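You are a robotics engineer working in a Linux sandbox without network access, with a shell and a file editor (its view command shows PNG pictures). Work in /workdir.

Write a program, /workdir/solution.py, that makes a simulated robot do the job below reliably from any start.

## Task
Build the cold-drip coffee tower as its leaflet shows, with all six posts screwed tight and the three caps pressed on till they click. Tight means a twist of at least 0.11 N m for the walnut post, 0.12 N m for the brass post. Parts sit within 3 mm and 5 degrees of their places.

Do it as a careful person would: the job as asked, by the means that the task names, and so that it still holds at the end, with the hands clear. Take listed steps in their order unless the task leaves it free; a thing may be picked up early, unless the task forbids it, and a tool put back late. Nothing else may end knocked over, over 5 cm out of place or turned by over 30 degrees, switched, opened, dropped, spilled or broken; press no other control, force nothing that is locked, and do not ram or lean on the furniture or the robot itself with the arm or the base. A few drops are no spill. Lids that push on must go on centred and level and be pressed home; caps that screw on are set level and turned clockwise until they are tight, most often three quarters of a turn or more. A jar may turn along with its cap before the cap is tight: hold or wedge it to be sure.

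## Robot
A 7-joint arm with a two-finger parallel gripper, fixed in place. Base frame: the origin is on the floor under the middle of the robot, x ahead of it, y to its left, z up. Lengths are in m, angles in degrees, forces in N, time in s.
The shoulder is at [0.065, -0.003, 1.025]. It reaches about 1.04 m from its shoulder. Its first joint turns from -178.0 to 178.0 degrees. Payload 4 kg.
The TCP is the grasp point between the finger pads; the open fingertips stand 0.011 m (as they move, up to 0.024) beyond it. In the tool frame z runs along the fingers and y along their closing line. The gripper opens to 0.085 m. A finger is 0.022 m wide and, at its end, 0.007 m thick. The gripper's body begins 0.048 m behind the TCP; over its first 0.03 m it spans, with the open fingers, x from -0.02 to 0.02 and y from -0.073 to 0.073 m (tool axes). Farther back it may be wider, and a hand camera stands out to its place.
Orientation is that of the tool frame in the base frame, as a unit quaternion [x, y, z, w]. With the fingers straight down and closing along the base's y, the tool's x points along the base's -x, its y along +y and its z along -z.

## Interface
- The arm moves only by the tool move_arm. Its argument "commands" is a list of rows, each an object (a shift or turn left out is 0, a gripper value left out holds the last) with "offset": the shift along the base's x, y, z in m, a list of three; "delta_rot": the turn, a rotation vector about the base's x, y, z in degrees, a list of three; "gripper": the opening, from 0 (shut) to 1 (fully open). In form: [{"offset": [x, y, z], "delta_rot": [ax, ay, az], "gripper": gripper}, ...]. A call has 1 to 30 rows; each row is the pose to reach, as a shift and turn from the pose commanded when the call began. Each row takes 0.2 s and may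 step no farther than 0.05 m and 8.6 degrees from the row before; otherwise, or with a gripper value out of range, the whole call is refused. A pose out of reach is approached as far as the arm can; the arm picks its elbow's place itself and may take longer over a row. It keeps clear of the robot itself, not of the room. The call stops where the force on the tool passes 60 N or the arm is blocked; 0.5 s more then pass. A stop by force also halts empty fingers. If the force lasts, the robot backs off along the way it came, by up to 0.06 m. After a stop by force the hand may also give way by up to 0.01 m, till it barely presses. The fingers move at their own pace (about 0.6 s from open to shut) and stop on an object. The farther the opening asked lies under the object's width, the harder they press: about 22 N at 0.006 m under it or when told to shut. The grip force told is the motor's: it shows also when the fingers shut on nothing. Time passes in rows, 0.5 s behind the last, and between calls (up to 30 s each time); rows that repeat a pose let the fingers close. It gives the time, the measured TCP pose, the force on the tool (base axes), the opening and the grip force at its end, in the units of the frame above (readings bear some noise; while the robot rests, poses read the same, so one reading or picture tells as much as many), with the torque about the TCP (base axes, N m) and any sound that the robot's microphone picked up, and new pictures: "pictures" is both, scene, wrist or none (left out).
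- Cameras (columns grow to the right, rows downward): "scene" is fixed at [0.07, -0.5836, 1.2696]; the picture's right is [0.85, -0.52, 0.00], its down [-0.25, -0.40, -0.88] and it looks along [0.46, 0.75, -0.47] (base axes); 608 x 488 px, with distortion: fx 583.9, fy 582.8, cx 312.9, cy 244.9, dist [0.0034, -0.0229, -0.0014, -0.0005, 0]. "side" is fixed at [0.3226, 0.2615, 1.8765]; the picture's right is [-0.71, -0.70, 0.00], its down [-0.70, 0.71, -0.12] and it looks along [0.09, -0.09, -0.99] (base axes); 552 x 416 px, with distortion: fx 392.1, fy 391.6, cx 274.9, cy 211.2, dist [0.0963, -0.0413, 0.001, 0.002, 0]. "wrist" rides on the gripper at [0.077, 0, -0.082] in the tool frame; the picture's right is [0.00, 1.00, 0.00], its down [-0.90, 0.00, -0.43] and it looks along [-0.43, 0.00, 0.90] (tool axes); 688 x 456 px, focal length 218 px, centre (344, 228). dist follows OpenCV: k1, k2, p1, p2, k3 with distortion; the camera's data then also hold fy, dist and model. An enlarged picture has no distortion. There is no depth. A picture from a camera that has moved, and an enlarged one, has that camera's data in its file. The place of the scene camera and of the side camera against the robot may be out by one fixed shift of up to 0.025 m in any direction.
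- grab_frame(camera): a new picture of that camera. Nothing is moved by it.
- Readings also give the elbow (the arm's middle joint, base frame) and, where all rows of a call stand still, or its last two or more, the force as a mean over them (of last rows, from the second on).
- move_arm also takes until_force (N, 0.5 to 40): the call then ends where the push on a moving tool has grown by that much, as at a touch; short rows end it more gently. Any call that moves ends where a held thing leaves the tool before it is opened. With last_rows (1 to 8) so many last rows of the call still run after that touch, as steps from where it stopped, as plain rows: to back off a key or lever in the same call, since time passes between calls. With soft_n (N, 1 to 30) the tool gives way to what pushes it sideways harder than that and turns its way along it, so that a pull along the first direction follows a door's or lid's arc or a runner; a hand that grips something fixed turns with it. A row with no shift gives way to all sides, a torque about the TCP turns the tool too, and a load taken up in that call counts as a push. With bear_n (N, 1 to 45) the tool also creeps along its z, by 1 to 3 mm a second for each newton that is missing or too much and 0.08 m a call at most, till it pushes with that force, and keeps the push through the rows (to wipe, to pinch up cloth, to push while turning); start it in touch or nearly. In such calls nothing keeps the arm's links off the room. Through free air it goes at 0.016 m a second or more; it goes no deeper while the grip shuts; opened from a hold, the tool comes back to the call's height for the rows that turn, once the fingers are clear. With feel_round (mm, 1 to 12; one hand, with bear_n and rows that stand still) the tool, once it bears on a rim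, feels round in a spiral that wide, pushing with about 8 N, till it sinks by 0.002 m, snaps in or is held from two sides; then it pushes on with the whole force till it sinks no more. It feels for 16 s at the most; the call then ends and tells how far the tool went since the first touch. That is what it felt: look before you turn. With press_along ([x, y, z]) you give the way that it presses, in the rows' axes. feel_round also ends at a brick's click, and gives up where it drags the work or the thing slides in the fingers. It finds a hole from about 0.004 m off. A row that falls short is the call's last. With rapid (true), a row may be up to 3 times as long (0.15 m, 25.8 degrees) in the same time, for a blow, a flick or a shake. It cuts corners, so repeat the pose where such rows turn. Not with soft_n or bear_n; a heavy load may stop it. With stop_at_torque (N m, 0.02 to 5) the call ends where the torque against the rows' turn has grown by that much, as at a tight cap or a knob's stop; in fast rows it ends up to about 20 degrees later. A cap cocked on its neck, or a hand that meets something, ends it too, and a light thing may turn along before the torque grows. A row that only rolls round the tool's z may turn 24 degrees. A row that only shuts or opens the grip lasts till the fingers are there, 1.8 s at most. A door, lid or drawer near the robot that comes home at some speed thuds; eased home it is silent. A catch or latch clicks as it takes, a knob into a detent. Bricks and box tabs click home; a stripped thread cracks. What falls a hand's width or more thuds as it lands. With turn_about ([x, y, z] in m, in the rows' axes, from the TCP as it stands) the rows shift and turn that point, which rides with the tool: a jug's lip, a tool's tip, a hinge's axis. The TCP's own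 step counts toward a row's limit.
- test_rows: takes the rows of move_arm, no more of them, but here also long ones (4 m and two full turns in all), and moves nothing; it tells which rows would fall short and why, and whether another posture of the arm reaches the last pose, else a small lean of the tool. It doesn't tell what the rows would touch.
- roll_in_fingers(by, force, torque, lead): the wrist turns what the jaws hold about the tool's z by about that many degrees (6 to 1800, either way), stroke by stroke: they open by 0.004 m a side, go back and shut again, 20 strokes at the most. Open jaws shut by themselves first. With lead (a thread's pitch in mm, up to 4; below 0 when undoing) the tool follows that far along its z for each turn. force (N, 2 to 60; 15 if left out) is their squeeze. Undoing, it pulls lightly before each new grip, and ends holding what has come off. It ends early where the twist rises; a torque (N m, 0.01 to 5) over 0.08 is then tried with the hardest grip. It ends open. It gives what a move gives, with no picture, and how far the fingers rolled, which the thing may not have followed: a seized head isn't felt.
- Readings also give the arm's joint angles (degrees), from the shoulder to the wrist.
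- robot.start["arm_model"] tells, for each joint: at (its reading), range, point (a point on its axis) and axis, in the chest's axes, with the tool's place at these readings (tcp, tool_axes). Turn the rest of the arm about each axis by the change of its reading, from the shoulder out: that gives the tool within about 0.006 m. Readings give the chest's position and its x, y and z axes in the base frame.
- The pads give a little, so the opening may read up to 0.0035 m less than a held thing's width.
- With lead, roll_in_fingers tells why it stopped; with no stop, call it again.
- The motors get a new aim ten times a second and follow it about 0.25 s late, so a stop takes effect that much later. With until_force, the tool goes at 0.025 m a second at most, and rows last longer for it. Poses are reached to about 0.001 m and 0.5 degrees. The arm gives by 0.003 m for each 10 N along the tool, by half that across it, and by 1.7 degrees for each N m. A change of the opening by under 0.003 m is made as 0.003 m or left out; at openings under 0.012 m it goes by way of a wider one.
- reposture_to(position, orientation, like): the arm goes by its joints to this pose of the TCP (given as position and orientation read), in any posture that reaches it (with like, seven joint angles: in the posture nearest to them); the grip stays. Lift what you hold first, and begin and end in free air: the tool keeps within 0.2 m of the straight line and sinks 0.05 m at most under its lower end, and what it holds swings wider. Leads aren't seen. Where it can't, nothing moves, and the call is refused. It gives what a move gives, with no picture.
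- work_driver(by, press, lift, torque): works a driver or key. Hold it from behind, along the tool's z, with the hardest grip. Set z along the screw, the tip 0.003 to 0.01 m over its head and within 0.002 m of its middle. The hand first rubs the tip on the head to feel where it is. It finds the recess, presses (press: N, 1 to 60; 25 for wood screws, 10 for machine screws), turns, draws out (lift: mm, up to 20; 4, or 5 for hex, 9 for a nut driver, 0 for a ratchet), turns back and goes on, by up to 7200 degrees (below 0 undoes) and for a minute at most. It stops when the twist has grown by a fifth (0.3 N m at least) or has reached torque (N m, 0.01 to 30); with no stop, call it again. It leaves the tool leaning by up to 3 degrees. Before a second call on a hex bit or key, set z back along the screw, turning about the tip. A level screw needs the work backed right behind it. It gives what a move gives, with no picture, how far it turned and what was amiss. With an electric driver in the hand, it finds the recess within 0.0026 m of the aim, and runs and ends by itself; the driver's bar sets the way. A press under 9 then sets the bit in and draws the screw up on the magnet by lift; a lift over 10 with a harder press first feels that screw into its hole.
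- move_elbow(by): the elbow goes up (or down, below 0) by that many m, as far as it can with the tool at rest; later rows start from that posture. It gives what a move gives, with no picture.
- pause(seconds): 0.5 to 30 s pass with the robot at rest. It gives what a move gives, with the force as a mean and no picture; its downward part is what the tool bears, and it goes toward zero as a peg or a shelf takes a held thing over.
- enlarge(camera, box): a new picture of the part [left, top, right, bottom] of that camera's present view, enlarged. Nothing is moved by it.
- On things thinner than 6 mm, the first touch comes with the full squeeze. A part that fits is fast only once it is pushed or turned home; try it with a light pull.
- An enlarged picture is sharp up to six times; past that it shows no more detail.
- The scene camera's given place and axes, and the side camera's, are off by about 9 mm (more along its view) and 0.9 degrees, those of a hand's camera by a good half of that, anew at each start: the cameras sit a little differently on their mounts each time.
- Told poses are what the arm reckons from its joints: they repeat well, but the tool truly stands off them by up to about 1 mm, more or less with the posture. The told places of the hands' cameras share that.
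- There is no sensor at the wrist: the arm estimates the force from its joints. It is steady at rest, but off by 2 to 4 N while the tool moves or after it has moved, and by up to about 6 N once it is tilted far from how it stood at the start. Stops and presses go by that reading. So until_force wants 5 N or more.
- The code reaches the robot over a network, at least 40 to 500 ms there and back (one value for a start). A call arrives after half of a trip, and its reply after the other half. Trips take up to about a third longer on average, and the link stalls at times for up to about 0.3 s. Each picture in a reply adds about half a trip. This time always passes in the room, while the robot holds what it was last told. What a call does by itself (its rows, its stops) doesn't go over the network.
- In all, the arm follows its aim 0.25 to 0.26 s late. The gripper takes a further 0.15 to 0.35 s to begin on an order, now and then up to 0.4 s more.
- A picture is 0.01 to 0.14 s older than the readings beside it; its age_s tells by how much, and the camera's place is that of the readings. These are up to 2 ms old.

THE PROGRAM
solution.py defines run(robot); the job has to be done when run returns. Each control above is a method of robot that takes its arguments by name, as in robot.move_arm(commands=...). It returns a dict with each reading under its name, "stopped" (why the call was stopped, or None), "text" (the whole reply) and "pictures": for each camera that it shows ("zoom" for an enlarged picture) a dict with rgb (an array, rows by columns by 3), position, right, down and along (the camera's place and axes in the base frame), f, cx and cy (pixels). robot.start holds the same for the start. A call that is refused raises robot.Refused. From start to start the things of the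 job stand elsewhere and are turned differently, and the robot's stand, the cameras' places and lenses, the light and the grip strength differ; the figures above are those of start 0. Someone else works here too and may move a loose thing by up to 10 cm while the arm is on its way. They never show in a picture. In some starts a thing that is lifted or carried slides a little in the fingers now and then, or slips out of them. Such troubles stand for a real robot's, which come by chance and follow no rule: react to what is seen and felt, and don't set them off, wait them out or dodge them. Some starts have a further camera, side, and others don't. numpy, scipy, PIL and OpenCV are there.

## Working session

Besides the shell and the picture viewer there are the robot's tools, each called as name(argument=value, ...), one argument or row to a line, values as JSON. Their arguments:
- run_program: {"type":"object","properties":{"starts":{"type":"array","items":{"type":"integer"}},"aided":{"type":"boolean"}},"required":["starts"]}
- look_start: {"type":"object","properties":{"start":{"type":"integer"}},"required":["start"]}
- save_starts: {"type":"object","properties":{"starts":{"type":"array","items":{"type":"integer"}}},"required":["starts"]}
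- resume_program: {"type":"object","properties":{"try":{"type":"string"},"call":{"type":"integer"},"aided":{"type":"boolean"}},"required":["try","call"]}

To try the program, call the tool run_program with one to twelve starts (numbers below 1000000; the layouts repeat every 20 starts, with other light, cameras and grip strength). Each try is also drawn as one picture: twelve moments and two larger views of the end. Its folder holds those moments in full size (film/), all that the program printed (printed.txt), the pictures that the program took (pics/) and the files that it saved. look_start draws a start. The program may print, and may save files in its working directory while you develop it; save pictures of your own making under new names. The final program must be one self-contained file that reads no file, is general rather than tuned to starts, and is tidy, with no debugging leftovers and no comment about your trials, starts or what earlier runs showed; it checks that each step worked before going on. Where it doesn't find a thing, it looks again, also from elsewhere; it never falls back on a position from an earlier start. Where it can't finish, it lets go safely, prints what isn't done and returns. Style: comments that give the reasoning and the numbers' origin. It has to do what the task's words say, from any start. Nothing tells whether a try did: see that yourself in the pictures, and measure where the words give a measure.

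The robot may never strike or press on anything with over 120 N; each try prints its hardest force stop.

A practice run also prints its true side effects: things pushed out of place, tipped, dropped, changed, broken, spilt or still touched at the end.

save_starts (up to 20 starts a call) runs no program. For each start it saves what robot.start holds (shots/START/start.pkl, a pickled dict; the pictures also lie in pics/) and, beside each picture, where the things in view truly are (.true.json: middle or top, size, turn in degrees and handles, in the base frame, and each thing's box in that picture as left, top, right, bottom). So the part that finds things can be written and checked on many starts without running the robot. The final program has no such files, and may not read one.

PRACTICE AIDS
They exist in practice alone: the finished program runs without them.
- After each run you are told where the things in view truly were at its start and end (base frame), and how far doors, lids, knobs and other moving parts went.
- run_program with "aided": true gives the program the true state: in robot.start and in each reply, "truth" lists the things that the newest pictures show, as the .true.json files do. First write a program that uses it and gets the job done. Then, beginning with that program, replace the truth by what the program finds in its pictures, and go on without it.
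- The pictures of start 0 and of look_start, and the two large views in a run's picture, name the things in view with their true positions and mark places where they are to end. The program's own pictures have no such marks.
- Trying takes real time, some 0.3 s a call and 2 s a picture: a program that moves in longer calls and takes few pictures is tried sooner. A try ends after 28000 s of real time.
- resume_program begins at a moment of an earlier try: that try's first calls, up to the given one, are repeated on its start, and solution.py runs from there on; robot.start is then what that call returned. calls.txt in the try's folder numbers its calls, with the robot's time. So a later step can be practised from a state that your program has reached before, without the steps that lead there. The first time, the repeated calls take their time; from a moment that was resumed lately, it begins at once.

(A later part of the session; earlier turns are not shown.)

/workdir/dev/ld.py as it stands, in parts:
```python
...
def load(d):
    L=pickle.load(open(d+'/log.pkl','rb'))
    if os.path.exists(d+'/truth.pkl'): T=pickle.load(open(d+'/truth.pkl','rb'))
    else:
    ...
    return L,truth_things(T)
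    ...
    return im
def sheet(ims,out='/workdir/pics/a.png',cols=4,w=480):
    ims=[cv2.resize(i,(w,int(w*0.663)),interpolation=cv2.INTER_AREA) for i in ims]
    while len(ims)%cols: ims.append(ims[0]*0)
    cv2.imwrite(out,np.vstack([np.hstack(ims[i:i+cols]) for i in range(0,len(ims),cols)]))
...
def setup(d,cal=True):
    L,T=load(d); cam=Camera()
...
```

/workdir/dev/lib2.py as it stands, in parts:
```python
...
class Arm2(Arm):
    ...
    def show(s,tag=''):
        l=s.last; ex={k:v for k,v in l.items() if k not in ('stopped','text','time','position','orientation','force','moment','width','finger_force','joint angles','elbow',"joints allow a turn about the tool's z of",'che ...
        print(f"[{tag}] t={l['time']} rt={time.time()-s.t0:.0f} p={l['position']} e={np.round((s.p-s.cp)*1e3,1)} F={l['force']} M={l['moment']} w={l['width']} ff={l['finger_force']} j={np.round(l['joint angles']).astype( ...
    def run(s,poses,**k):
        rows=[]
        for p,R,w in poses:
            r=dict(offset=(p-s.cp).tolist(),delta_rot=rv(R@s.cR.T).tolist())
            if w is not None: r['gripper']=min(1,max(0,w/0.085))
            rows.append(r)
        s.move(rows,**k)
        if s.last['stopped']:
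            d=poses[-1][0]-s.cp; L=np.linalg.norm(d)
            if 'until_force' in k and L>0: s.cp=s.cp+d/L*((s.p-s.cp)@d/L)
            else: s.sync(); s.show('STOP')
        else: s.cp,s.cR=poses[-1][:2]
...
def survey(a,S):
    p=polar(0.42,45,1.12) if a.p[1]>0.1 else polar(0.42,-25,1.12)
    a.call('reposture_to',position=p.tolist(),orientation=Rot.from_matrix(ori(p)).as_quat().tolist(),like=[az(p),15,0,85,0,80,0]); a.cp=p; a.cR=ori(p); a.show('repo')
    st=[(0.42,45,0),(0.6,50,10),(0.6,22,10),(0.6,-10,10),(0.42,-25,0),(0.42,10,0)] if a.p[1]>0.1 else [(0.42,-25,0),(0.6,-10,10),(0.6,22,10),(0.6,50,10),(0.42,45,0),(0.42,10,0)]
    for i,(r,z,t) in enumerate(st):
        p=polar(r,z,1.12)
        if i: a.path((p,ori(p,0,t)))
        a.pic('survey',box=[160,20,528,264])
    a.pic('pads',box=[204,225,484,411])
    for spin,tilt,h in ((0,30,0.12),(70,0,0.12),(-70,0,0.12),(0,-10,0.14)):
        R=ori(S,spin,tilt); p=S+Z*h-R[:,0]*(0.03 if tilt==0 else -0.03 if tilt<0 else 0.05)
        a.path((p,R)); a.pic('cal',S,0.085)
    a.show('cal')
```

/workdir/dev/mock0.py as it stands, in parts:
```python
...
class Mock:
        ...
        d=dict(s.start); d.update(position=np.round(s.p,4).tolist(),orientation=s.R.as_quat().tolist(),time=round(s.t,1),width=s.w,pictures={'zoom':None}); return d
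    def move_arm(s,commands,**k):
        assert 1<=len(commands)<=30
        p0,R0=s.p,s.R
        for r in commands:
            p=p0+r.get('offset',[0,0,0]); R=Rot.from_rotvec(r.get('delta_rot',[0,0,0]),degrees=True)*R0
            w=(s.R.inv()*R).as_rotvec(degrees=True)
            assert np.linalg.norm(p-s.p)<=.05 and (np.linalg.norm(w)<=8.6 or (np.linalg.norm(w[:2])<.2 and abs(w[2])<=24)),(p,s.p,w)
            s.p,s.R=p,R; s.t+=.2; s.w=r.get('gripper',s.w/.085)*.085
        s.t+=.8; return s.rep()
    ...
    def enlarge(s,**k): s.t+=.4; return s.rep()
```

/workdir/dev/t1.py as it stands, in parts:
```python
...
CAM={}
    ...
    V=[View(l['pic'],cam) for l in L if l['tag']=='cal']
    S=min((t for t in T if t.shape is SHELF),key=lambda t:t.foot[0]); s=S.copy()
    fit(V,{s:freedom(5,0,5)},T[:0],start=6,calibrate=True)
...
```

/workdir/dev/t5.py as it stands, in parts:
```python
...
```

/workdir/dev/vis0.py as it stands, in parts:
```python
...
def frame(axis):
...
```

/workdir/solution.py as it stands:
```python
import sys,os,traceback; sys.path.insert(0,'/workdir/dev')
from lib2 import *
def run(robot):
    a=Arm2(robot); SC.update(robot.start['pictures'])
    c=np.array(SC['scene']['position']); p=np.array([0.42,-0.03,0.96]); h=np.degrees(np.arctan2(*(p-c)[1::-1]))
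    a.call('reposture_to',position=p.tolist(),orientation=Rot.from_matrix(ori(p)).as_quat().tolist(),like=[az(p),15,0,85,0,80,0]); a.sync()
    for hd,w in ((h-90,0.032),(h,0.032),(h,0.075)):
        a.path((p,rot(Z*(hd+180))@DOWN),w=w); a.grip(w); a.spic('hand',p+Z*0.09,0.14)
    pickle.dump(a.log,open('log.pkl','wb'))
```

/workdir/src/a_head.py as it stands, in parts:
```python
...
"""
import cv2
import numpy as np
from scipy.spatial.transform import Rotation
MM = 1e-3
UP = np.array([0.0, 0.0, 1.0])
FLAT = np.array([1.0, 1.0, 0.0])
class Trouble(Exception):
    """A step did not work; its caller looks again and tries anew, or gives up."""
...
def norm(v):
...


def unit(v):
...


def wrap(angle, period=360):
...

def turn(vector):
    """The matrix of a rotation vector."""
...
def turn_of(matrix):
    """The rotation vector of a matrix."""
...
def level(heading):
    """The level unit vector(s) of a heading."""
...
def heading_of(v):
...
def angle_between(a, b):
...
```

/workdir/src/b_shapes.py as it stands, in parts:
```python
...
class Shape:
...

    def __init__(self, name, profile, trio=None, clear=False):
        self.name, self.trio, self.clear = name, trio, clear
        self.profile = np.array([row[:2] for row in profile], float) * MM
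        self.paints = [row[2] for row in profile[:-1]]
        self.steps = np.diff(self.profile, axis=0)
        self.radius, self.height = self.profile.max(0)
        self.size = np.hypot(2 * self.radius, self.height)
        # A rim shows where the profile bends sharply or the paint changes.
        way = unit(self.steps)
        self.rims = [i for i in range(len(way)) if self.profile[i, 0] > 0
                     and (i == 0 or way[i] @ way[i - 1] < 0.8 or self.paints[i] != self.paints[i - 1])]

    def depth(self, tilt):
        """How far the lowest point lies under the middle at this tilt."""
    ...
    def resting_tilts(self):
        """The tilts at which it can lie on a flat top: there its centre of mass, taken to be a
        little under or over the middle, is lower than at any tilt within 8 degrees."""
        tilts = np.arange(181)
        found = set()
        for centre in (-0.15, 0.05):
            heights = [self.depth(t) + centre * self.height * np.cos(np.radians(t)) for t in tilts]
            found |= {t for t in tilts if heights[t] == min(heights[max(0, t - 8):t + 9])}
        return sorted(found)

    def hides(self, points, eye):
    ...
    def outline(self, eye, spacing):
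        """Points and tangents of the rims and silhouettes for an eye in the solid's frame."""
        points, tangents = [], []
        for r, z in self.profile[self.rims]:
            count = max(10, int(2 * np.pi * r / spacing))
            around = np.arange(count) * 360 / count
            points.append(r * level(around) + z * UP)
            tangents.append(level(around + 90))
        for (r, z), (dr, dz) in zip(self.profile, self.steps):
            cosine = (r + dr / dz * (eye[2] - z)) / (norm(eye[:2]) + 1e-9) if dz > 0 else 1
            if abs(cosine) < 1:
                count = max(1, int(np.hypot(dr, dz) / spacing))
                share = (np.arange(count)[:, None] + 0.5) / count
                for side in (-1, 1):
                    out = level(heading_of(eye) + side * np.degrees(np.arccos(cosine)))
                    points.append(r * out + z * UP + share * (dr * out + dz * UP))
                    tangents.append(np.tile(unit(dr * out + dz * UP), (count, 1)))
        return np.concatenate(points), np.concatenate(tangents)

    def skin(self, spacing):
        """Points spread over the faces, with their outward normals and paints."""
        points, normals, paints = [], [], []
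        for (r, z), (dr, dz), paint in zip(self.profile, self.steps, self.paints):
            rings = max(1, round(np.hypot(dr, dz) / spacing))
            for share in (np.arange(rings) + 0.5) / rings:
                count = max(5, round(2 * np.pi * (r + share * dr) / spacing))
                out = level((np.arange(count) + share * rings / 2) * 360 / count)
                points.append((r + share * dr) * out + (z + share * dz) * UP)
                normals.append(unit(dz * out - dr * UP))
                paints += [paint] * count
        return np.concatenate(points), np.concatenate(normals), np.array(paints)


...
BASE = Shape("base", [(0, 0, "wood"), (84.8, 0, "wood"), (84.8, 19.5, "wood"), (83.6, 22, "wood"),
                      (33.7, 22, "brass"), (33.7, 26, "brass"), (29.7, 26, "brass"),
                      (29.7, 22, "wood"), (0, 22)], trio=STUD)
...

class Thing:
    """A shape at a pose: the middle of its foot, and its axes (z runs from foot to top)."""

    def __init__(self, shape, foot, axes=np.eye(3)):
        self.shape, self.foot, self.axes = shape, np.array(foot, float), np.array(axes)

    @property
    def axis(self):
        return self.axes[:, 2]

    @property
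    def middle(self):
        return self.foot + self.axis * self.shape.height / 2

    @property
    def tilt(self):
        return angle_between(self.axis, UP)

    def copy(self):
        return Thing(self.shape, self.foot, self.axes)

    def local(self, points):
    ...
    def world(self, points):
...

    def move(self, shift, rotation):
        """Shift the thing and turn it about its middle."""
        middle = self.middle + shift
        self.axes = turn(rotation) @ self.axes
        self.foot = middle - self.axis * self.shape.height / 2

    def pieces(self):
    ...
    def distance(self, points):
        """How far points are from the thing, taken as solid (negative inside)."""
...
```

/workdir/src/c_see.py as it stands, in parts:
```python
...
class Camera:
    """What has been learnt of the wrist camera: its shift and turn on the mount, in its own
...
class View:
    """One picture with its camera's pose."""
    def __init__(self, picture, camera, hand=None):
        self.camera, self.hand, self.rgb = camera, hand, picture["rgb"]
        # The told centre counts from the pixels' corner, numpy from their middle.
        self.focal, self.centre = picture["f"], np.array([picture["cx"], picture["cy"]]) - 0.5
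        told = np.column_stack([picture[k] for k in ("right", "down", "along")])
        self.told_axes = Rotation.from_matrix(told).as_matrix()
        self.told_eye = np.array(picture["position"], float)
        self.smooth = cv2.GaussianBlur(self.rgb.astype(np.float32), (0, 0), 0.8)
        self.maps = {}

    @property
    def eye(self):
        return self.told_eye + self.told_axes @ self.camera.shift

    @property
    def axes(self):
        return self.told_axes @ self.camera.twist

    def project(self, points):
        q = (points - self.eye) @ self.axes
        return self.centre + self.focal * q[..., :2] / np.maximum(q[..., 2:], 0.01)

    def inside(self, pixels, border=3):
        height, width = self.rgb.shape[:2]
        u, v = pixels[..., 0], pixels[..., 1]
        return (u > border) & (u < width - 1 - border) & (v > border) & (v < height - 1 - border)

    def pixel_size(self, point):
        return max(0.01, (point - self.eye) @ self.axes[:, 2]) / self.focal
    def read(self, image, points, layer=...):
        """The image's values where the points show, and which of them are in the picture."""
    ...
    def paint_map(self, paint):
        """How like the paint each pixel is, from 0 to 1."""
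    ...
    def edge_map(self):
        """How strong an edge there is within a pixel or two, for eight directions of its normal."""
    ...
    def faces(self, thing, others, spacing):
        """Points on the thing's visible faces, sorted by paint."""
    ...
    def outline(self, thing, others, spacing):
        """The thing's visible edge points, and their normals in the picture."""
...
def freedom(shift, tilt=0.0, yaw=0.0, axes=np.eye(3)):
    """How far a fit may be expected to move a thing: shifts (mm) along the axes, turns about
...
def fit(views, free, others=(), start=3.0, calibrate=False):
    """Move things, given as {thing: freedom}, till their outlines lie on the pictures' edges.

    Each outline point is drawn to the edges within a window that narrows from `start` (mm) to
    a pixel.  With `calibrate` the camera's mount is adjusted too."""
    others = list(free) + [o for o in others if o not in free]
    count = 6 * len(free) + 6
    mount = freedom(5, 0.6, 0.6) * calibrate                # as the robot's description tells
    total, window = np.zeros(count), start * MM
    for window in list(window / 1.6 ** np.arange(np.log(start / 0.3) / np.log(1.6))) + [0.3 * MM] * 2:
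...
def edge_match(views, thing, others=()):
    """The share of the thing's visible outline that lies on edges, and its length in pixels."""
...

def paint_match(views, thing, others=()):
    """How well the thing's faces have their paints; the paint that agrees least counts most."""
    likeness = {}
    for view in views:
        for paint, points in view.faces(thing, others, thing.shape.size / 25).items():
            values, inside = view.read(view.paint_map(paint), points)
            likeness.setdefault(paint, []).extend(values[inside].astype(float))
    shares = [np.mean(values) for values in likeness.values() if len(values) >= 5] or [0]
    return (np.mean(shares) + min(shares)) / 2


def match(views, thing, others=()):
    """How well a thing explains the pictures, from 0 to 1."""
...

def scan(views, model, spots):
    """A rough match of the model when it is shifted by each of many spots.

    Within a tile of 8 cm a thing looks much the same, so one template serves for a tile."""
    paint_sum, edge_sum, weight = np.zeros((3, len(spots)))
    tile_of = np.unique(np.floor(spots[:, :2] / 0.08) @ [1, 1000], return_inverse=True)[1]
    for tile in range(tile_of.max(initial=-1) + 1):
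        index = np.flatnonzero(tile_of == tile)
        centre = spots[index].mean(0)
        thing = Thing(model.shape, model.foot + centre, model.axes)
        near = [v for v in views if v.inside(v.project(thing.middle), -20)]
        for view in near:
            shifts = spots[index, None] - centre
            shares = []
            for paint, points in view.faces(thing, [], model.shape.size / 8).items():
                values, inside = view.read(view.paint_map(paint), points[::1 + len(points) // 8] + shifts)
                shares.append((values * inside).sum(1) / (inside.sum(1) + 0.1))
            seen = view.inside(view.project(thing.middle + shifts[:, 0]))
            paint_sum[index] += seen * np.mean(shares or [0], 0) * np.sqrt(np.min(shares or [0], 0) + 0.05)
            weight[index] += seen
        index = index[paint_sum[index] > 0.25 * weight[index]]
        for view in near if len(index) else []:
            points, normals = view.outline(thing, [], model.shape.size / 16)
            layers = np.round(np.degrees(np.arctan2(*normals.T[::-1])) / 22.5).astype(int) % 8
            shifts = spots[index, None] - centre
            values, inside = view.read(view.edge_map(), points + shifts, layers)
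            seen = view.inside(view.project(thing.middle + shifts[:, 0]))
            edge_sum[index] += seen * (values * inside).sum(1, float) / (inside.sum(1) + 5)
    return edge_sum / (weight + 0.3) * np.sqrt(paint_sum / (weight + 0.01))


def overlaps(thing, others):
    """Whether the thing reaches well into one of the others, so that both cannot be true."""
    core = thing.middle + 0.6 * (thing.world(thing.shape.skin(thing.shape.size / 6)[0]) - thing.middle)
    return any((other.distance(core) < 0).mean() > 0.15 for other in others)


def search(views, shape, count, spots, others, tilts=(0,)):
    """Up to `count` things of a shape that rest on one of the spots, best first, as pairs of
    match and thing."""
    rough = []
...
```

run_program(
  starts=[0],
)

```text
start 0: the program ran to its end; ended at 19 s after 10 calls; force stops 0; side effects: none; picture: runs/009_start0/film.png
truly, at the start (base frame, m): tower base middle [0.52, 0.2, 0.767], turned -90.0 degrees; ring shelf middle [0.468, 0.01, 0.771], turned -90.0 degrees; ring shelf middle [0.64, 0.01, 0.771], turned -90.0 degrees; blue-banded beaker middle [0.521, 0.634, 0.785], turned 168.0 degrees; beaker lid middle [0.44, -0.113, 0.766], turned -90.0 degrees; steel filter cup middle [0.585, 0.345, 0.793], turned -90.0 degrees; drip screen middle [0.53, -0.113, 0.799], turned -90.0 degrees; amber water jar middle [0.585, 0.42, 0.805], turned -90.0 degrees; jar lid middle [0.397, -0.201, 0.766], turned -18.0 degrees; walnut post middle [0.415, 0.515, 0.823], turned -90.0 degrees; brass post middle [0.48, 0.515, 0.819], turned -90.0 degrees; post cap middle [0.672, 0.278, 0.76], turned -72.0 degrees; walnut post middle [0.415, 0.455, 0.823], turned -90.0 degrees; brass post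 middle [0.48, 0.455, 0.819], turned -90.0 degrees; post cap middle [0.505, 0.356, 0.768], turned -28.0 degrees; walnut post middle [0.415, 0.395, 0.823], turned -90.0 degrees
truly, at the end (base frame, m): tower base middle [0.52, 0.2, 0.767], turned -90.0 degrees; ring shelf middle [0.468, 0.01, 0.771], turned -90.0 degrees; ring shelf middle [0.64, 0.01, 0.771], turned -90.0 degrees; blue-banded beaker middle [0.521, 0.634, 0.785], turned 168.0 degrees; beaker lid middle [0.44, -0.113, 0.766], turned -90.0 degrees; steel filter cup middle [0.585, 0.345, 0.793], turned -90.0 degrees; drip screen middle [0.53, -0.113, 0.799], turned -90.0 degrees; amber water jar middle [0.585, 0.42, 0.805], turned -90.0 degrees; jar lid middle [0.397, -0.201, 0.766], turned -18.0 degrees; walnut post middle [0.415, 0.515, 0.823], turned -90.0 degrees; brass post middle [0.48, 0.515, 0.819], turned -90.0 degrees; post cap middle [0.672, 0.278, 0.76], turned -72.0 degrees; walnut post middle [0.415, 0.455, 0.823], turned -90.0 degrees; brass post middle [0.48, 0.455, 0.819], turned -90.0 degrees; post cap middle [0.505, 0.356, 0.768], turned -28.0 degrees; walnut post middle [0.415, 0.395, 0.823], turned -90.0 degrees
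```

```bash
cd /workdir/dev
cat > t7.py <<'E'
from ld import *
L=pickle.load(open('/workdir/runs/009_start0/log.pkl','rb')); ims=[]
for i,l in enumerate(L):
    v=View(l['pic'],Camera()); e=l['R'][:,0 if i==0 else 1]
    g=np.mgrid[-200:35:0.4,-110:110:0.4]*1e-3
    P=l['p']+g[0][...,None]*l['R'][:,2]+g[1][...,None]*e; uv=v.project(P).astype(np.float32)
    im=cv2.remap(((v.rgb[...,::-1]/255.)**.6*255).astype(np.uint8),uv,None,cv2.INTER_CUBIC)
    for z in range(-200,35,20):
        y=int((z+200)/.4); cv2.putText(im,str(z),(0,y),0,.4,(0,255,255)); im[y,::6]=(0,255,255)
    for x in range(-100,110,20):
        u=int((x+110)/.4); cv2.putText(im,str(x),(u-8,12),0,.4,(0,255,255)); im[::6,u]=(0,255,255)
    ims.append(im)
cv2.imwrite('/workdir/pics/a.png',np.hstack(ims))
E
python3 t7.py
```

```text
(no output)
```

View /workdir/pics/a.png

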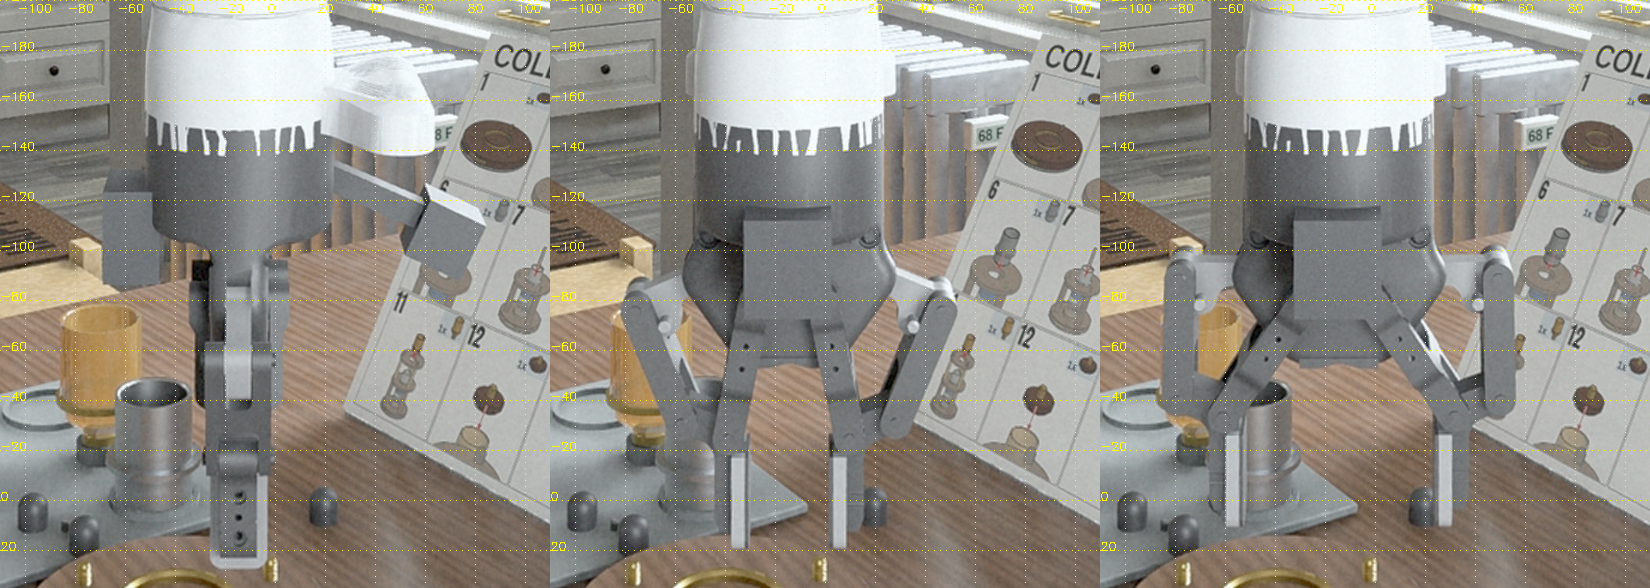

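```bash
cd /workdir; python3 - <<'E'
s=open('src/b_shapes.py').read()
s=s.replace("def __init__(self, name, profile, trio=None, clear=False):\n        self.name, self.trio, self.clear = name, trio, clear",
"def __init__(self, name, profile, trio=None):\n        self.name, self.trio = name, trio")
a=s.index('        for (r, z), (dr, dz) in zip(self.profile, self.steps):'); b=s.index('        return np.concatenate(points), np.concatenate(tangents)')
s=s[:a]+'''        bearing, last = heading_of(eye), None
        for i, ((r, z), (dr, dz)) in enumerate(zip(self.profile, self.steps)):
            if dz < 0:
                continue
            # The face looks at the eye up to this angle either side of the eye's bearing.
            cosine = (r * dz + dr * (eye[2] - z)) / (dz * norm(eye[:2]) + 1e-12)
            edge = np.degrees(np.arccos(np.clip(cosine, -1, 1)))
            for side in (-1, 1):
                if 0 < edge < 180:
                    count = max(1, int(np.hypot(dr, dz) / spacing))
                    share = (np.arange(count)[:, None] + 0.5) / count
                    out = level(bearing + side * edge)
                    points.append(r * out + z * UP + share * (dr * out + dz * UP))
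                    tangents.append(np.tile(unit(dr * out + dz * UP), (count, 1)))
                if last is not None and i not in self.rims:     # a dome: on along the soft rim
                    count = int(np.radians(abs(edge - last)) * r / spacing)
                    around = bearing + side * np.linspace(last, edge, count + 2)[1:-1]
                    points.append(r * level(around) + z * UP)
                    tangents.append(level(around + 90))
            last = edge
'''+s[b:]
s=s.replace('''        return sorted(found)
''','''        found = sorted(int(t) for t in found)
        return [t for t in found if t % 90 == 0 or all(abs(t - o) > 15 for o in found if o % 90 == 0)]
''')
s=s.replace("def skin(self, spacing):","@functools.cache\n    def skin(self, spacing):")
a=s.index('class Thing:'); b=s.index('    @property\n    def axis')
s=s[:a]+'''class Thing:
    """A shape at a pose: the middle of its foot, and its axes (z runs from foot to top)."""

    def __init__(self, shape, foot, axes=np.eye(3)):
        self.shape, self.foot, self.axes = shape, np.array(foot, float), np.array(axes)

    @classmethod
    def resting(cls, shape, spot, tilt=0, heading=0):
        """The shape on a flat top, its middle over the spot and its top end towards the heading."""
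        axes = turn(UP * heading) @ turn([0, tilt, 0])
        return cls(shape, spot + UP * shape.depth(tilt) - axes[:, 2] * shape.height / 2, axes)

'''+s[b:]
s=s.replace('''    def copy(self):
        return Thing(self.shape, self.foot, self.axes)
''','''    @property
    def bottom(self):
        return self.middle[2] - self.shape.depth(self.tilt)

    def shifted(self, shift=0.0):
        return Thing(self.shape, self.foot + shift, self.axes)

    def skin(self):
        """Points on the surface, closer together than a finger is thick."""
        return np.concatenate([piece.world(piece.shape.skin(4 * MM)[0]) for piece in self.pieces()])
''')
s=s.replace('''    def move(self, shift, rotation):
        """Shift the thing and turn it about its middle."""
        middle = self.middle + shift
        self.axes = turn(rotation) @ self.axes
        self.foot = middle - self.axis * self.shape.height / 2
''','''    def move(self, shift, rotation, about=None):
        """Turn the thing about a point (its middle, if none is given) and shift it."""
        about = self.middle if about is None else about
        self.foot = about + turn(rotation) @ (self.foot - about) + shift
        self.axes = turn(rotation) @ self.axes
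''')
s+='''
class Tower:
    """The base and all that is built on it, which moves as one."""

    shape = BASE

    def __init__(self, base):
        self.parts = [base]

    @property
    def middle(self):
        return self.parts[0].middle

    def pieces(self):
        return [piece for part in self.parts for piece in part.pieces()]

    def move(self, shift, rotation):
        about = self.middle
        for part in self.parts:
            part.move(shift, rotation, about)

    def hides(self, points, eye):
        return np.any([part.hides(points, eye) for part in self.parts], 0)

'''
open('src/b_shapes.py','w').write(s)
s=open('src/a_head.py').read()
s=s.replace("import cv2\n","import functools\nimport itertools\n\nimport cv2\n")
open('src/a_head.py','w').write(s)

s=open('src/c_see.py').read()
a=s.index('def scan(')
s=s[:a]+'''def scan(views, model, spots):
    """A rough match of the model when it is shifted by each of many spots.

    Within a tile of 8 cm a thing looks much the same, so one template serves for a tile.  Only a
    spot's three best views count, since something may stand in the way in the others."""
    scores = np.zeros((len(views), len(spots)))
    tile_of = np.unique(np.floor(spots[:, :2] / 0.08) @ [1, 1000], return_inverse=True)[1]
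    for tile, (row, view) in itertools.product(range(tile_of.max() + 1), enumerate(views)):
        index = np.flatnonzero(tile_of == tile)
        centre = spots[index].mean(0)
        thing = model.shifted(centre)
        if not view.inside(view.project(thing.middle), -20):
            continue
        shifts, shares = spots[index, None] - centre, [np.zeros(len(index))]
        for paint, points in view.faces(thing, [], model.shape.size / 8).items():
            values, inside = view.read(view.paint_map(paint), points[::1 + len(points) // 8] + shifts)
            shares.append((values * inside).sum(1, float) / (inside.sum(1) + 0.1))
        paint = blend(shares[1:] or shares) * view.inside(view.project(thing.middle + shifts[:, 0]))
        likely = paint > 0.45
        if likely.any():
            points, normals = view.outline(thing, [], model.shape.size / 16)
            layers = np.round(np.degrees(np.arctan2(*normals.T[::-1])) / 22.5).astype(int) % 8
            values, inside = view.read(view.edge_map(), points + shifts[likely], layers)
            edges = (values * inside).sum(1, float) / (inside.sum(1) + 5)
            scores[row, index[likely]] = edges * np.sqrt(paint[likely])
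    return np.sort(scores, 0)[-3:].mean(0)


def overlaps(thing, others):
    """Whether the thing reaches well into one of the others, so that both cannot be true."""
    core = thing.middle + 0.6 * (thing.world(thing.shape.skin(thing.shape.size / 6)[0]) - thing.middle)
    return any((other.distance(core) < 0).mean() > 0.15 for other in others
               if norm(other.middle - thing.middle) < (other.shape.size + thing.shape.size) / 2)


def resting_poses(shape, spot, tilts):
    """The shape over a spot at each tilt, in steps of heading that move its ends by 8 mm or less."""
    count = max(8, int(np.pi * shape.height / 0.016))
    return [Thing.resting(shape, spot, tilt, heading) for tilt in tilts
            for heading in (np.arange(count) * 360 / count if tilt % 180 else [0])]


def settle(views, thing, others):
    """Fit a roughly placed thing; the result is its match, lessened where one view alone shows it."""
    near = [view for view in views if view.inside(view.project(thing.middle))]
    if thing.shape.trio:
        trials = [Thing(thing.shape, thing.foot, thing.axes @ turn(UP * yaw)) for yaw in range(-60, 60, 3)]
        fit(near, {thing: freedom(4)}, others, start=4)
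        trials = [trial.shifted(thing.foot - trial.foot) for trial in trials]
        thing.axes = max(trials, key=lambda trial: edge_match(near, trial, others)[0]).axes
    fit(near, {thing: freedom(4, 6, 3, thing.axes)}, others, start=4)
    return match(near, thing, others) * (1 if len(near) >= min(2, len(views)) else 0.6)


def search(views, shape, count, spots, others, tilts=(0,)):
    """Up to `count` things of a shape that rest on one of the spots, best first, as pairs of
    match and thing."""
    rough = []
    for model in resting_poses(shape, np.zeros(3), tilts):
        scores = scan(views, model, spots)
        for _ in range(4 * count + 6):
            best = scores.argmax()
            rough.append((scores[best], model.shifted(spots[best])))
            scores[norm((spots - spots[best])[:, :2]) < shape.radius] = 0
    rough = (thing for score, thing in sorted(rough, key=lambda pair: -pair[0])
             if score > 0.08 and not overlaps(thing, others))
    fine = [(settle(views, thing, others), thing)
            for thing in itertools.islice(rough, 2 * count + 5 * len(tilts) - 3)]
    found = []
    for score, thing in sorted(fine, key=lambda pair: -pair[0]):
        if len(found) < count and not overlaps(thing, list(others) + [t for _, t in found]):
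            found.append((score, thing))
    return found


def find_board(views, table):
    """Points that cover the leaflet's board, which the hand has to keep off.

    Its print is the only rich pattern over the table, so the features that two views share
    at some height lie on one plane, the board's."""
    sift, points = cv2.SIFT_create(), [np.zeros((0, 3))]
    features = [sift.detectAndCompute(cv2.cvtColor(view.rgb, cv2.COLOR_RGB2GRAY), None) for view in views]
    for (one, (keys1, looks1)), (two, (keys2, looks2)) in itertools.combinations(zip(views, features), 2):
        pairs = [best for best, second in cv2.BFMatcher().knnMatch(looks1, looks2, 2)
                 if best.distance < 0.7 * second.distance] if min(len(keys1), len(keys2)) > 1 else []
        if pairs:
            a = one.rays(np.array([keys1[m.queryIdx].pt for m in pairs]))
            b = two.rays(np.array([keys2[m.trainIdx].pt for m in pairs]))
            across, apart = np.cross(a, b), two.eye - one.eye
            crossing = one.eye + a * ((np.cross(apart, b) * across).sum(1) / norm(across) ** 2)[:, None]
            points.append(crossing[(np.abs(unit(across) @ apart) < 2 * MM) & (norm(across) > 0.1)])
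    points = np.concatenate(points)
    points = points[(points[:, 2] > table + 0.035) & (points[:, 2] < table + 0.35) & (norm(points[:, :2]) < 1.2)]
    on_board, dice = np.zeros(len(points), bool), np.random.default_rng(0)
    for _ in range(500 if len(points) > 20 else 0):
        a, b, c = dice.choice(points, 3, replace=False)
        normal = unit(np.cross(b - a, c - a))
        if 0.01 < abs(normal[2]) < 0.8:
            on_board = max(on_board, np.abs((points - a) @ normal) < 4 * MM, key=np.sum)
    if on_board.sum() < 20:
        return np.zeros((0, 3))
    centre = points[on_board].mean(0)
    normal = np.linalg.svd(points[on_board] - centre, full_matrices=False)[2][2]
    along = unit(np.cross(normal, UP))
    rise = np.cross(along, normal) / np.cross(along, normal)[2]
    # The print leaves a margin of up to 6 cm, and the board stands 0.27 m high.
    left, right = np.percentile((points[on_board] - centre) @ along, [2, 98]) + [-0.06, 0.06]
    return np.array([centre + s * along + (z - centre[2]) * rise for s in np.arange(left, right, 0.008)
                     for z in np.arange(table, table + 0.27, 0.008)])

'''
s=s.replace('''def paint_match(''','''def blend(shares):
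    """One figure for a thing's several paints; the paint that agrees least counts most."""
    return (np.mean(shares, 0) + np.min(shares, 0)) / 2


def paint_match(''')
s=s.replace('''"""How well the thing's faces have their paints; the paint that agrees least counts most."""''','''"""How well the thing's faces have their paints."""''')
s=s.replace('''    shares = [np.mean(values) for values in likeness.values() if len(values) >= 5] or [0]
    return (np.mean(shares) + min(shares)) / 2
''','''    return blend([np.mean(values) for values in likeness.values() if len(values) >= 5] or [0])
''')
s=s.replace('''    def inside(self''','''    def rays(self, pixels):
        return unit(np.c_[(pixels - self.centre) / self.focal, np.ones(len(pixels))] @ self.axes.T)

    def inside(self''')
open('src/c_see.py','w').write(s)
E
cat > src/d_arm.py <<'E'

# ---------------------------------------------------------------------------- the arm

# From the robot's arm model: the shoulder, the lengths from shoulder to elbow, wrist and TCP, and
# the reach to the wrist with the elbow still bent by 20 degrees.
SHOULDER = np.array([0.06, 0.0, 1.025])
UPPER_ARM, FOREARM, HAND = 0.4208, 0.3143, 0.3095
REACH = 0.724
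FULL_OPENING = 0.085


class Dropped(Trouble):
    """The held thing has left the fingers."""


def fingertip(opening):
    """How far the fingertips stand beyond the TCP: they swing on links of 57 mm."""
    return 0.011 + 0.057 * (np.sqrt(1 - ((opening / 2 - 0.0051) / 0.057) ** 2) - 0.755)


def forearm_axes(wrist):
    """The forearm's axes with the elbow up; z points to the wrist and y is level."""
    way = wrist - SHOULDER
    span = np.clip(norm(way), 0.2, UPPER_ARM + FOREARM)
    droop = np.arccos(np.clip((span ** 2 + FOREARM ** 2 - UPPER_ARM ** 2) / (2 * span * FOREARM), -1, 1))
    from_upright = np.degrees(np.arctan2(norm(way[:2]), way[2]) + droop)
    return turn(UP * heading_of(way)) @ turn([0, from_upright, 0])


class Pose:
    """A pose of the tool."""

    def __init__(self, tcp, axes):
        self.tcp, self.axes = np.array(tcp, float), np.array(axes)

    @classmethod
    def pointing(cls, tcp, heading, lean=0):
        """Fingers down with the camera towards the heading; they lean that way by `lean`."""
        return cls(tcp, turn(UP * heading) @ turn([0, -lean, 0]) @ np.diag([1, -1, -1]))

    @classmethod
    def of_posture(cls, posture):
        bend = Rotation.from_euler("ZYZ", posture[3:] + [0, 0, 180], degrees=True).as_matrix()
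        axes = forearm_axes(posture[:3]) @ bend
        return cls(posture[:3] + HAND * axes[:, 2], axes)

    @property
    def way(self):
        return self.axes[:, 2]

    @property
    def wrist(self):
        return self.tcp - HAND * self.way

    def posture(self):
        """The wrist's place and its three joint angles, each 0 in the middle of its range."""
        m = forearm_axes(self.wrist).T @ self.axes
        angles = np.arctan2([m[1, 2], norm(m[:2, 2]), -m[2, 1]], [m[0, 2], m[2, 2], m[2, 0]])
        return np.r_[self.wrist, np.degrees(angles)]

    def reachable(self):
        """The wrist's joints end at 178, 120 and 175 degrees, and it is singular when straight."""
        if not 0.3 < norm(self.wrist - SHOULDER) <= REACH:
            return False
        swivel, bend, roll = self.posture()[3:]
        return abs(swivel) < 110 and 15 < bend < 113 and abs(roll) < 155

    def within_reach(self):
        """The pose, leaning outwards as little as it takes to be reached."""
        pose, side = self, np.cross(unit((self.tcp - SHOULDER) * FLAT), UP)
        for lean in range(1, 60):
            if norm(pose.wrist - SHOULDER) <= REACH:
                break
            pose = Pose(self.tcp, turn(side * lean) @ self.axes)
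        return pose

    def shifted(self, shift):
        return Pose(self.tcp + shift, self.axes)

    def turned(self, rotation, about):
        return Pose(about + turn(rotation) @ (self.tcp - about), turn(rotation) @ self.axes)

    def local(self, points):
        return (points - self.tcp) @ self.axes

    def holding(self, thing):
        """The thing in the tool's frame."""
        return Thing(thing.shape, self.local(thing.foot), self.axes.T @ thing.axes)

    def carrying(self, held):
        """A thing, given in the tool's frame, in the room."""
        return Thing(held.shape, self.tcp + self.axes @ held.foot, self.axes @ held.axes)

    @classmethod
    def putting(cls, held, goal):
        """The pose that brings a thing, given in the tool's frame, to the goal."""
        axes = goal.axes @ held.axes.T
        return cls(goal.foot - axes @ held.foot, axes)


@functools.cache
def hand_boxes(opening):
    """Middles and half sizes of boxes that hold the hand, the two pads first.  They were measured
    in pictures of the hand, in mm along the tool's axes."""
    h, t = opening / 2 / MM, fingertip(opening) / MM
    finger = [(-11, 11, h, h + 6.5, t - 38, t), (-8, 8, h, h + 13.5, t - 42, t - 6),
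              (-20, 20, h, h + 31, t - 62, t - 38), (-17, 17, h + 10, h / 2 + 52, -68, t - 58)]
    boxes = [box for x0, x1, y0, y1, z0, z1 in finger
             for box in ((x0, x1, y0, y1, z0, z1), (x0, x1, -y1, -y0, z0, z1))]
    boxes += [(-20, 20, -30, 30, -62, -50), (-20, 20, -69, 69, -102, -62),      # palm, knuckles
              (-56, 38, -22, 22, -150, -83), (-30, 30, -38, 38, -150, -100),    # body
              (38, 80, -45, 45, -185, -130), (58, 100, -24, 24, -130, -78)]     # cameras
    boxes = np.reshape(boxes, (-1, 3, 2)) * MM
    return boxes.mean(2), np.diff(boxes)[..., 0] / 2


class Hand:
    """The hand at a pose, as something that hides things and must not touch them."""

    def __init__(self, pose, opening):
        self.pose = pose
        self.middles, self.halves = hand_boxes(round(opening, 3))

    def hides(self, points, eye):
        start = self.pose.local(points)[:, None]
        ray = self.pose.local(eye) - start + 1e-9
        middles, halves = self.middles[:10], self.halves[:10]       # the rest is behind the camera
        ends = (middles - start) / ray + np.abs(halves / ray) * np.reshape([-1, 1], (2, 1, 1, 1))
        return (np.maximum(ends[0].max(-1), 0) < np.minimum(ends[1].min(-1), 1)).any(1)

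    def gaps(self, points, floor):
        """How far the pads, and the rest of the hand and forearm, are from the points and the floor."""
        q = self.pose.local(points)
        q = q[(np.abs(q - [0.02, 0, -0.07]) < [0.11, 0.1, 0.14]).all(1)]
        boxes = norm(np.maximum(np.abs(q[:, None] - self.middles) - self.halves, 0)).min(0, initial=0.03)
        lowest = self.pose.tcp[2] + self.middles @ self.pose.axes[2] - self.halves @ np.abs(self.pose.axes[2])
        gaps = list(np.minimum(boxes, lowest - floor))
        wrist = self.pose.wrist
        for end in (self.pose.tcp - 0.15 * self.pose.way, wrist - FOREARM * forearm_axes(wrist)[:, 2]):
            q = points[points[:, 2] > min(end[2], wrist[2]) - 0.08] - wrist
            q = q - np.clip(q @ (end - wrist) / norm(end - wrist) ** 2, 0, 1)[:, None] * (end - wrist)
            gaps.append(min(norm(q).min(initial=1), min(end[2], wrist[2]) - floor) - 0.048)
        return min(gaps[:2]), min(gaps[2:])


def straight(start, end, step=0.035):
    """Poses along a straight line, within a row's limits of 50 mm and 8.6 degrees."""
    rotation = turn_of(end.axes @ start.axes.T)
    count = int(max(norm(end.tcp - start.tcp) / step, norm(rotation) / 6)) + 1
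    return [Pose(start.tcp + (end.tcp - start.tcp) * share, turn(rotation * share) @ start.axes)
            for share in np.arange(1, count + 1) / count]


def sweep(first, last):
    """Poses between two postures.  All are within reach and range if the two ends are."""
    for count in itertools.count(int(np.abs(last - first)[3:].max() / 10) + 1):
        poses = [Pose.of_posture(posture) for posture in np.linspace(first, last, count + 1)]
        if all(norm(b.tcp - a.tcp) < 0.04 and norm(turn_of(b.axes @ a.axes.T)) < 8.2
               for a, b in zip(poses, poses[1:])):
            return poses[1:]


class Arm:
    """The robot's controls, with the pose that was last commanded, from which all rows count."""

    def __init__(self, robot):
        self.robot, self.state = robot, robot.start
        self.aim, self.readings = self.pose, 1
        self.wide = robot.start["pictures"]["wrist"]
        self.lens = self.pose.local(self.wide["position"])
        self.lens_axes = np.array([self.wide[k] for k in ("right", "down", "along")]) @ self.pose.axes

    @property
    def pose(self):
        return Pose(self.state["position"], Rotation.from_quat(self.state["orientation"]).as_matrix())

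    @property
    def opening(self):
        return self.state["width"]

    def call(self, control, **arguments):
        """Use a control; the result tells why it stopped, if it did."""
        try:
            self.state = getattr(self.robot, control)(**arguments)
        except self.robot.Refused as refusal:
            raise Trouble(f"{control} was refused: {refusal}") from None
        stopped = self.state["stopped"]
        if stopped or control != "move_arm":
            self.aim, self.readings = self.pose, 0
        if stopped and "left the tool" in stopped:
            raise Dropped("the part slipped out of the fingers")
        return stopped

    def follow(self, poses, opening=None, **options):
        """Go through the poses; the result tells why the arm stopped short, if it did."""
        for first in range(0, len(poses), 30):
            batch = poses[first:first + 30]
            rows = [{"offset": (pose.tcp - self.aim.tcp).tolist(),
                     "delta_rot": turn_of(pose.axes @ self.aim.axes.T).tolist()} for pose in batch]
            if opening is not None:
                rows[0]["gripper"] = float(np.clip(opening / FULL_OPENING, 0, 1))
            self.aim = batch[-1]
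            stopped = self.call("move_arm", commands=rows, **options)
            if stopped:
                return stopped
        return None

    def glide(self, poses, opening=None):
        """Go through poses in free air.  The arm comes to rest up to 0.5 mm off its command, by
        chance, so the mean of the misses since the last stop tells the command itself."""
        stopped = self.follow(poses, opening)
        if stopped:
            raise Trouble(f"the arm was stopped on its way: {stopped}")
        miss, twist = self.pose.tcp - self.aim.tcp, turn_of(self.pose.axes @ self.aim.axes.T)
        self.readings = 1 if norm(miss) > 3 * MM else min(self.readings + 1, 6)
        self.aim = Pose(self.aim.tcp + miss / self.readings, turn(twist / self.readings) @ self.aim.axes)

    def go(self, pose, opening=None):
        self.glide(straight(self.aim, pose), opening)

    def grip(self, opening):
        self.follow([self.aim], opening)

    def touch(self, pose, force, step=3 * MM):
        """Go straight to the pose, but only till something pushes back; tells whether it did."""
        return bool(self.follow(straight(self.aim, pose, step), until_force=force))

    def posture(self, pose):
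        """The posture of a pose near the present one; the last joint's reading settles the roll."""
        posture = pose.posture()
        roll = -self.state["joint angles"][6]
        posture[5] = roll + wrap(posture[5] - roll)
        return posture

    def reposture(self, pose):
        """Go to a pose by the joints, with the elbow up."""
        wrist, (swivel, bend, roll) = pose.wrist, pose.posture()[3:]
        elbow = wrist - FOREARM * forearm_axes(wrist)[:, 2]
        joints = [heading_of(wrist - SHOULDER), angle_between(UP, elbow - SHOULDER), 0,
                  angle_between(elbow - SHOULDER, wrist - elbow), -swivel, bend, -roll]
        if self.call("reposture_to", position=pose.tcp.tolist(), like=[float(j) for j in joints],
                     orientation=Rotation.from_matrix(pose.axes).as_quat().tolist()):
            raise Trouble("the arm was stopped while it changed its posture")

    def picture(self, box, camera):
        reply = self.robot.enlarge(camera="wrist", box=[int(edge) for edge in box])
        return View(reply["pictures"]["zoom"], camera, Hand(self.pose, self.opening))

    def close_up(self, points, camera):
        """A picture enlarged as far as it still holds the points, six times at most."""
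        q = (self.pose.local(points) - self.lens) @ self.lens_axes.T
        size = np.array(self.wide["rgb"].shape[1::-1])
        pixels = [self.wide["cx"], self.wide["cy"]] + self.wide["f"] * q[:, :2] / np.maximum(q[:, 2:], 0.02)
        low, high = np.clip([pixels.min(0), pixels.max(0)], 0, size)
        half = size / 2 * np.clip(((high - low + 24) / size).max(), 1 / 6, 1)
        centre = np.clip((low + high) / 2, half, size - half)
        return self.picture(np.r_[centre - half, centre + half], camera)

E
cd dev; sed -i 's/s=S.copy()/s=S.shifted()/' t1.py; cat > t8.py <<'E'
from ld import *
L=pickle.load(open('/workdir/runs/007_start5/log.pkl','rb'))
for l in L[7:60:7]:
    if 'j' in l:
        p=Pose(l['p'],l['R']); q=p.posture(); w=p.wrist; e=w-FOREARM*forearm_axes(w)[:,2]
        print(np.array(l['j']),np.array([heading_of(w-SHOULDER),angle_between(UP,e-SHOULDER),angle_between(e-SHOULDER,w-e),*q[3:]]),norm(Pose.of_posture(q).tcp-p.tcp).round(6))
for d in sorted(glob.glob('/workdir/runs/008_*')):
    L,T,cam,VS=setup(d); t0=time.time(); B=find_board(VS,.749); b=B[B[:,2]<.751]; print(d[-2:],len(B),b[[0,-1],:2].ravel() if len(b) else '',B[32]-B[0] if len(b) else '',round(time.time()-t0,1))
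    np.save(d+'/board.npy',B)
E
python3 t8.py
```

```text
[-10.6  22.7  -0.5 127.5   2.6   0.1  -2.2] [ -9.98  22.74 127.43  19.49   0.18 -19.6 ] 0.0
[-24.2  40.7   0.   86.   -0.2  53.4   0.4] [-24.05  40.77  85.92   0.11  53.45  -0.22] 0.0
[ 24.9  44.8 -27.1  67.1  19.9  72.4 -13.3] [38.07 41.86 67.85 -0.16 70.22  0.31] 0.0
[ 44.3  46.8  69.9  78.1 -48.1  77.4  34.3] [10.07 33.25 76.32  0.15 62.47 -0.46] 0.0
[ -0.9  39.2 -35.3  63.1  21.6  83.6 -14.3] [16.15 34.8  64.16 -0.15 80.83  0.19] 0.0
[ 23.   62.2 -28.7  47.   34.8  84.   44.6] [ 32.54  59.26  47.76 -10.41  79.61 -55.39] 0.0
21 1700 [0.83 0.4  0.81 0.  ] [ 0.15 -0.01  0.26] 0.7
22 1870 [ 0.86 -0.06  0.79  0.36] [0.15 0.02 0.26] 1.0
23 0   1.0
26 1870 [ 0.85  0.4   0.82 -0.03] [ 0.15 -0.01  0.26] 0.7
28 1598 [ 0.84 -0.07  0.83  0.3 ] [0.15 0.   0.26] 0.9
30 1564 [ 0.85  0.25  0.87 -0.11] [0.15 0.01 0.26] 1.0
32 1938 [ 0.8   0.32  0.78 -0.13] [ 0.15 -0.01  0.26] 0.6
33 1904 [0.82 0.45 0.75 0.01] [ 0.16 -0.03  0.26] 0.6
35 1122 [ 0.88 -0.06  0.87  0.19] [0.15 0.   0.26] 0.6
36 1938 [0.78 0.47 0.77 0.02] [ 0.15 -0.    0.26] 0.6
37 0   0.5
39 1870 [ 0.83  0.29  0.81 -0.14] [ 0.15 -0.01  0.26] 1.0
```

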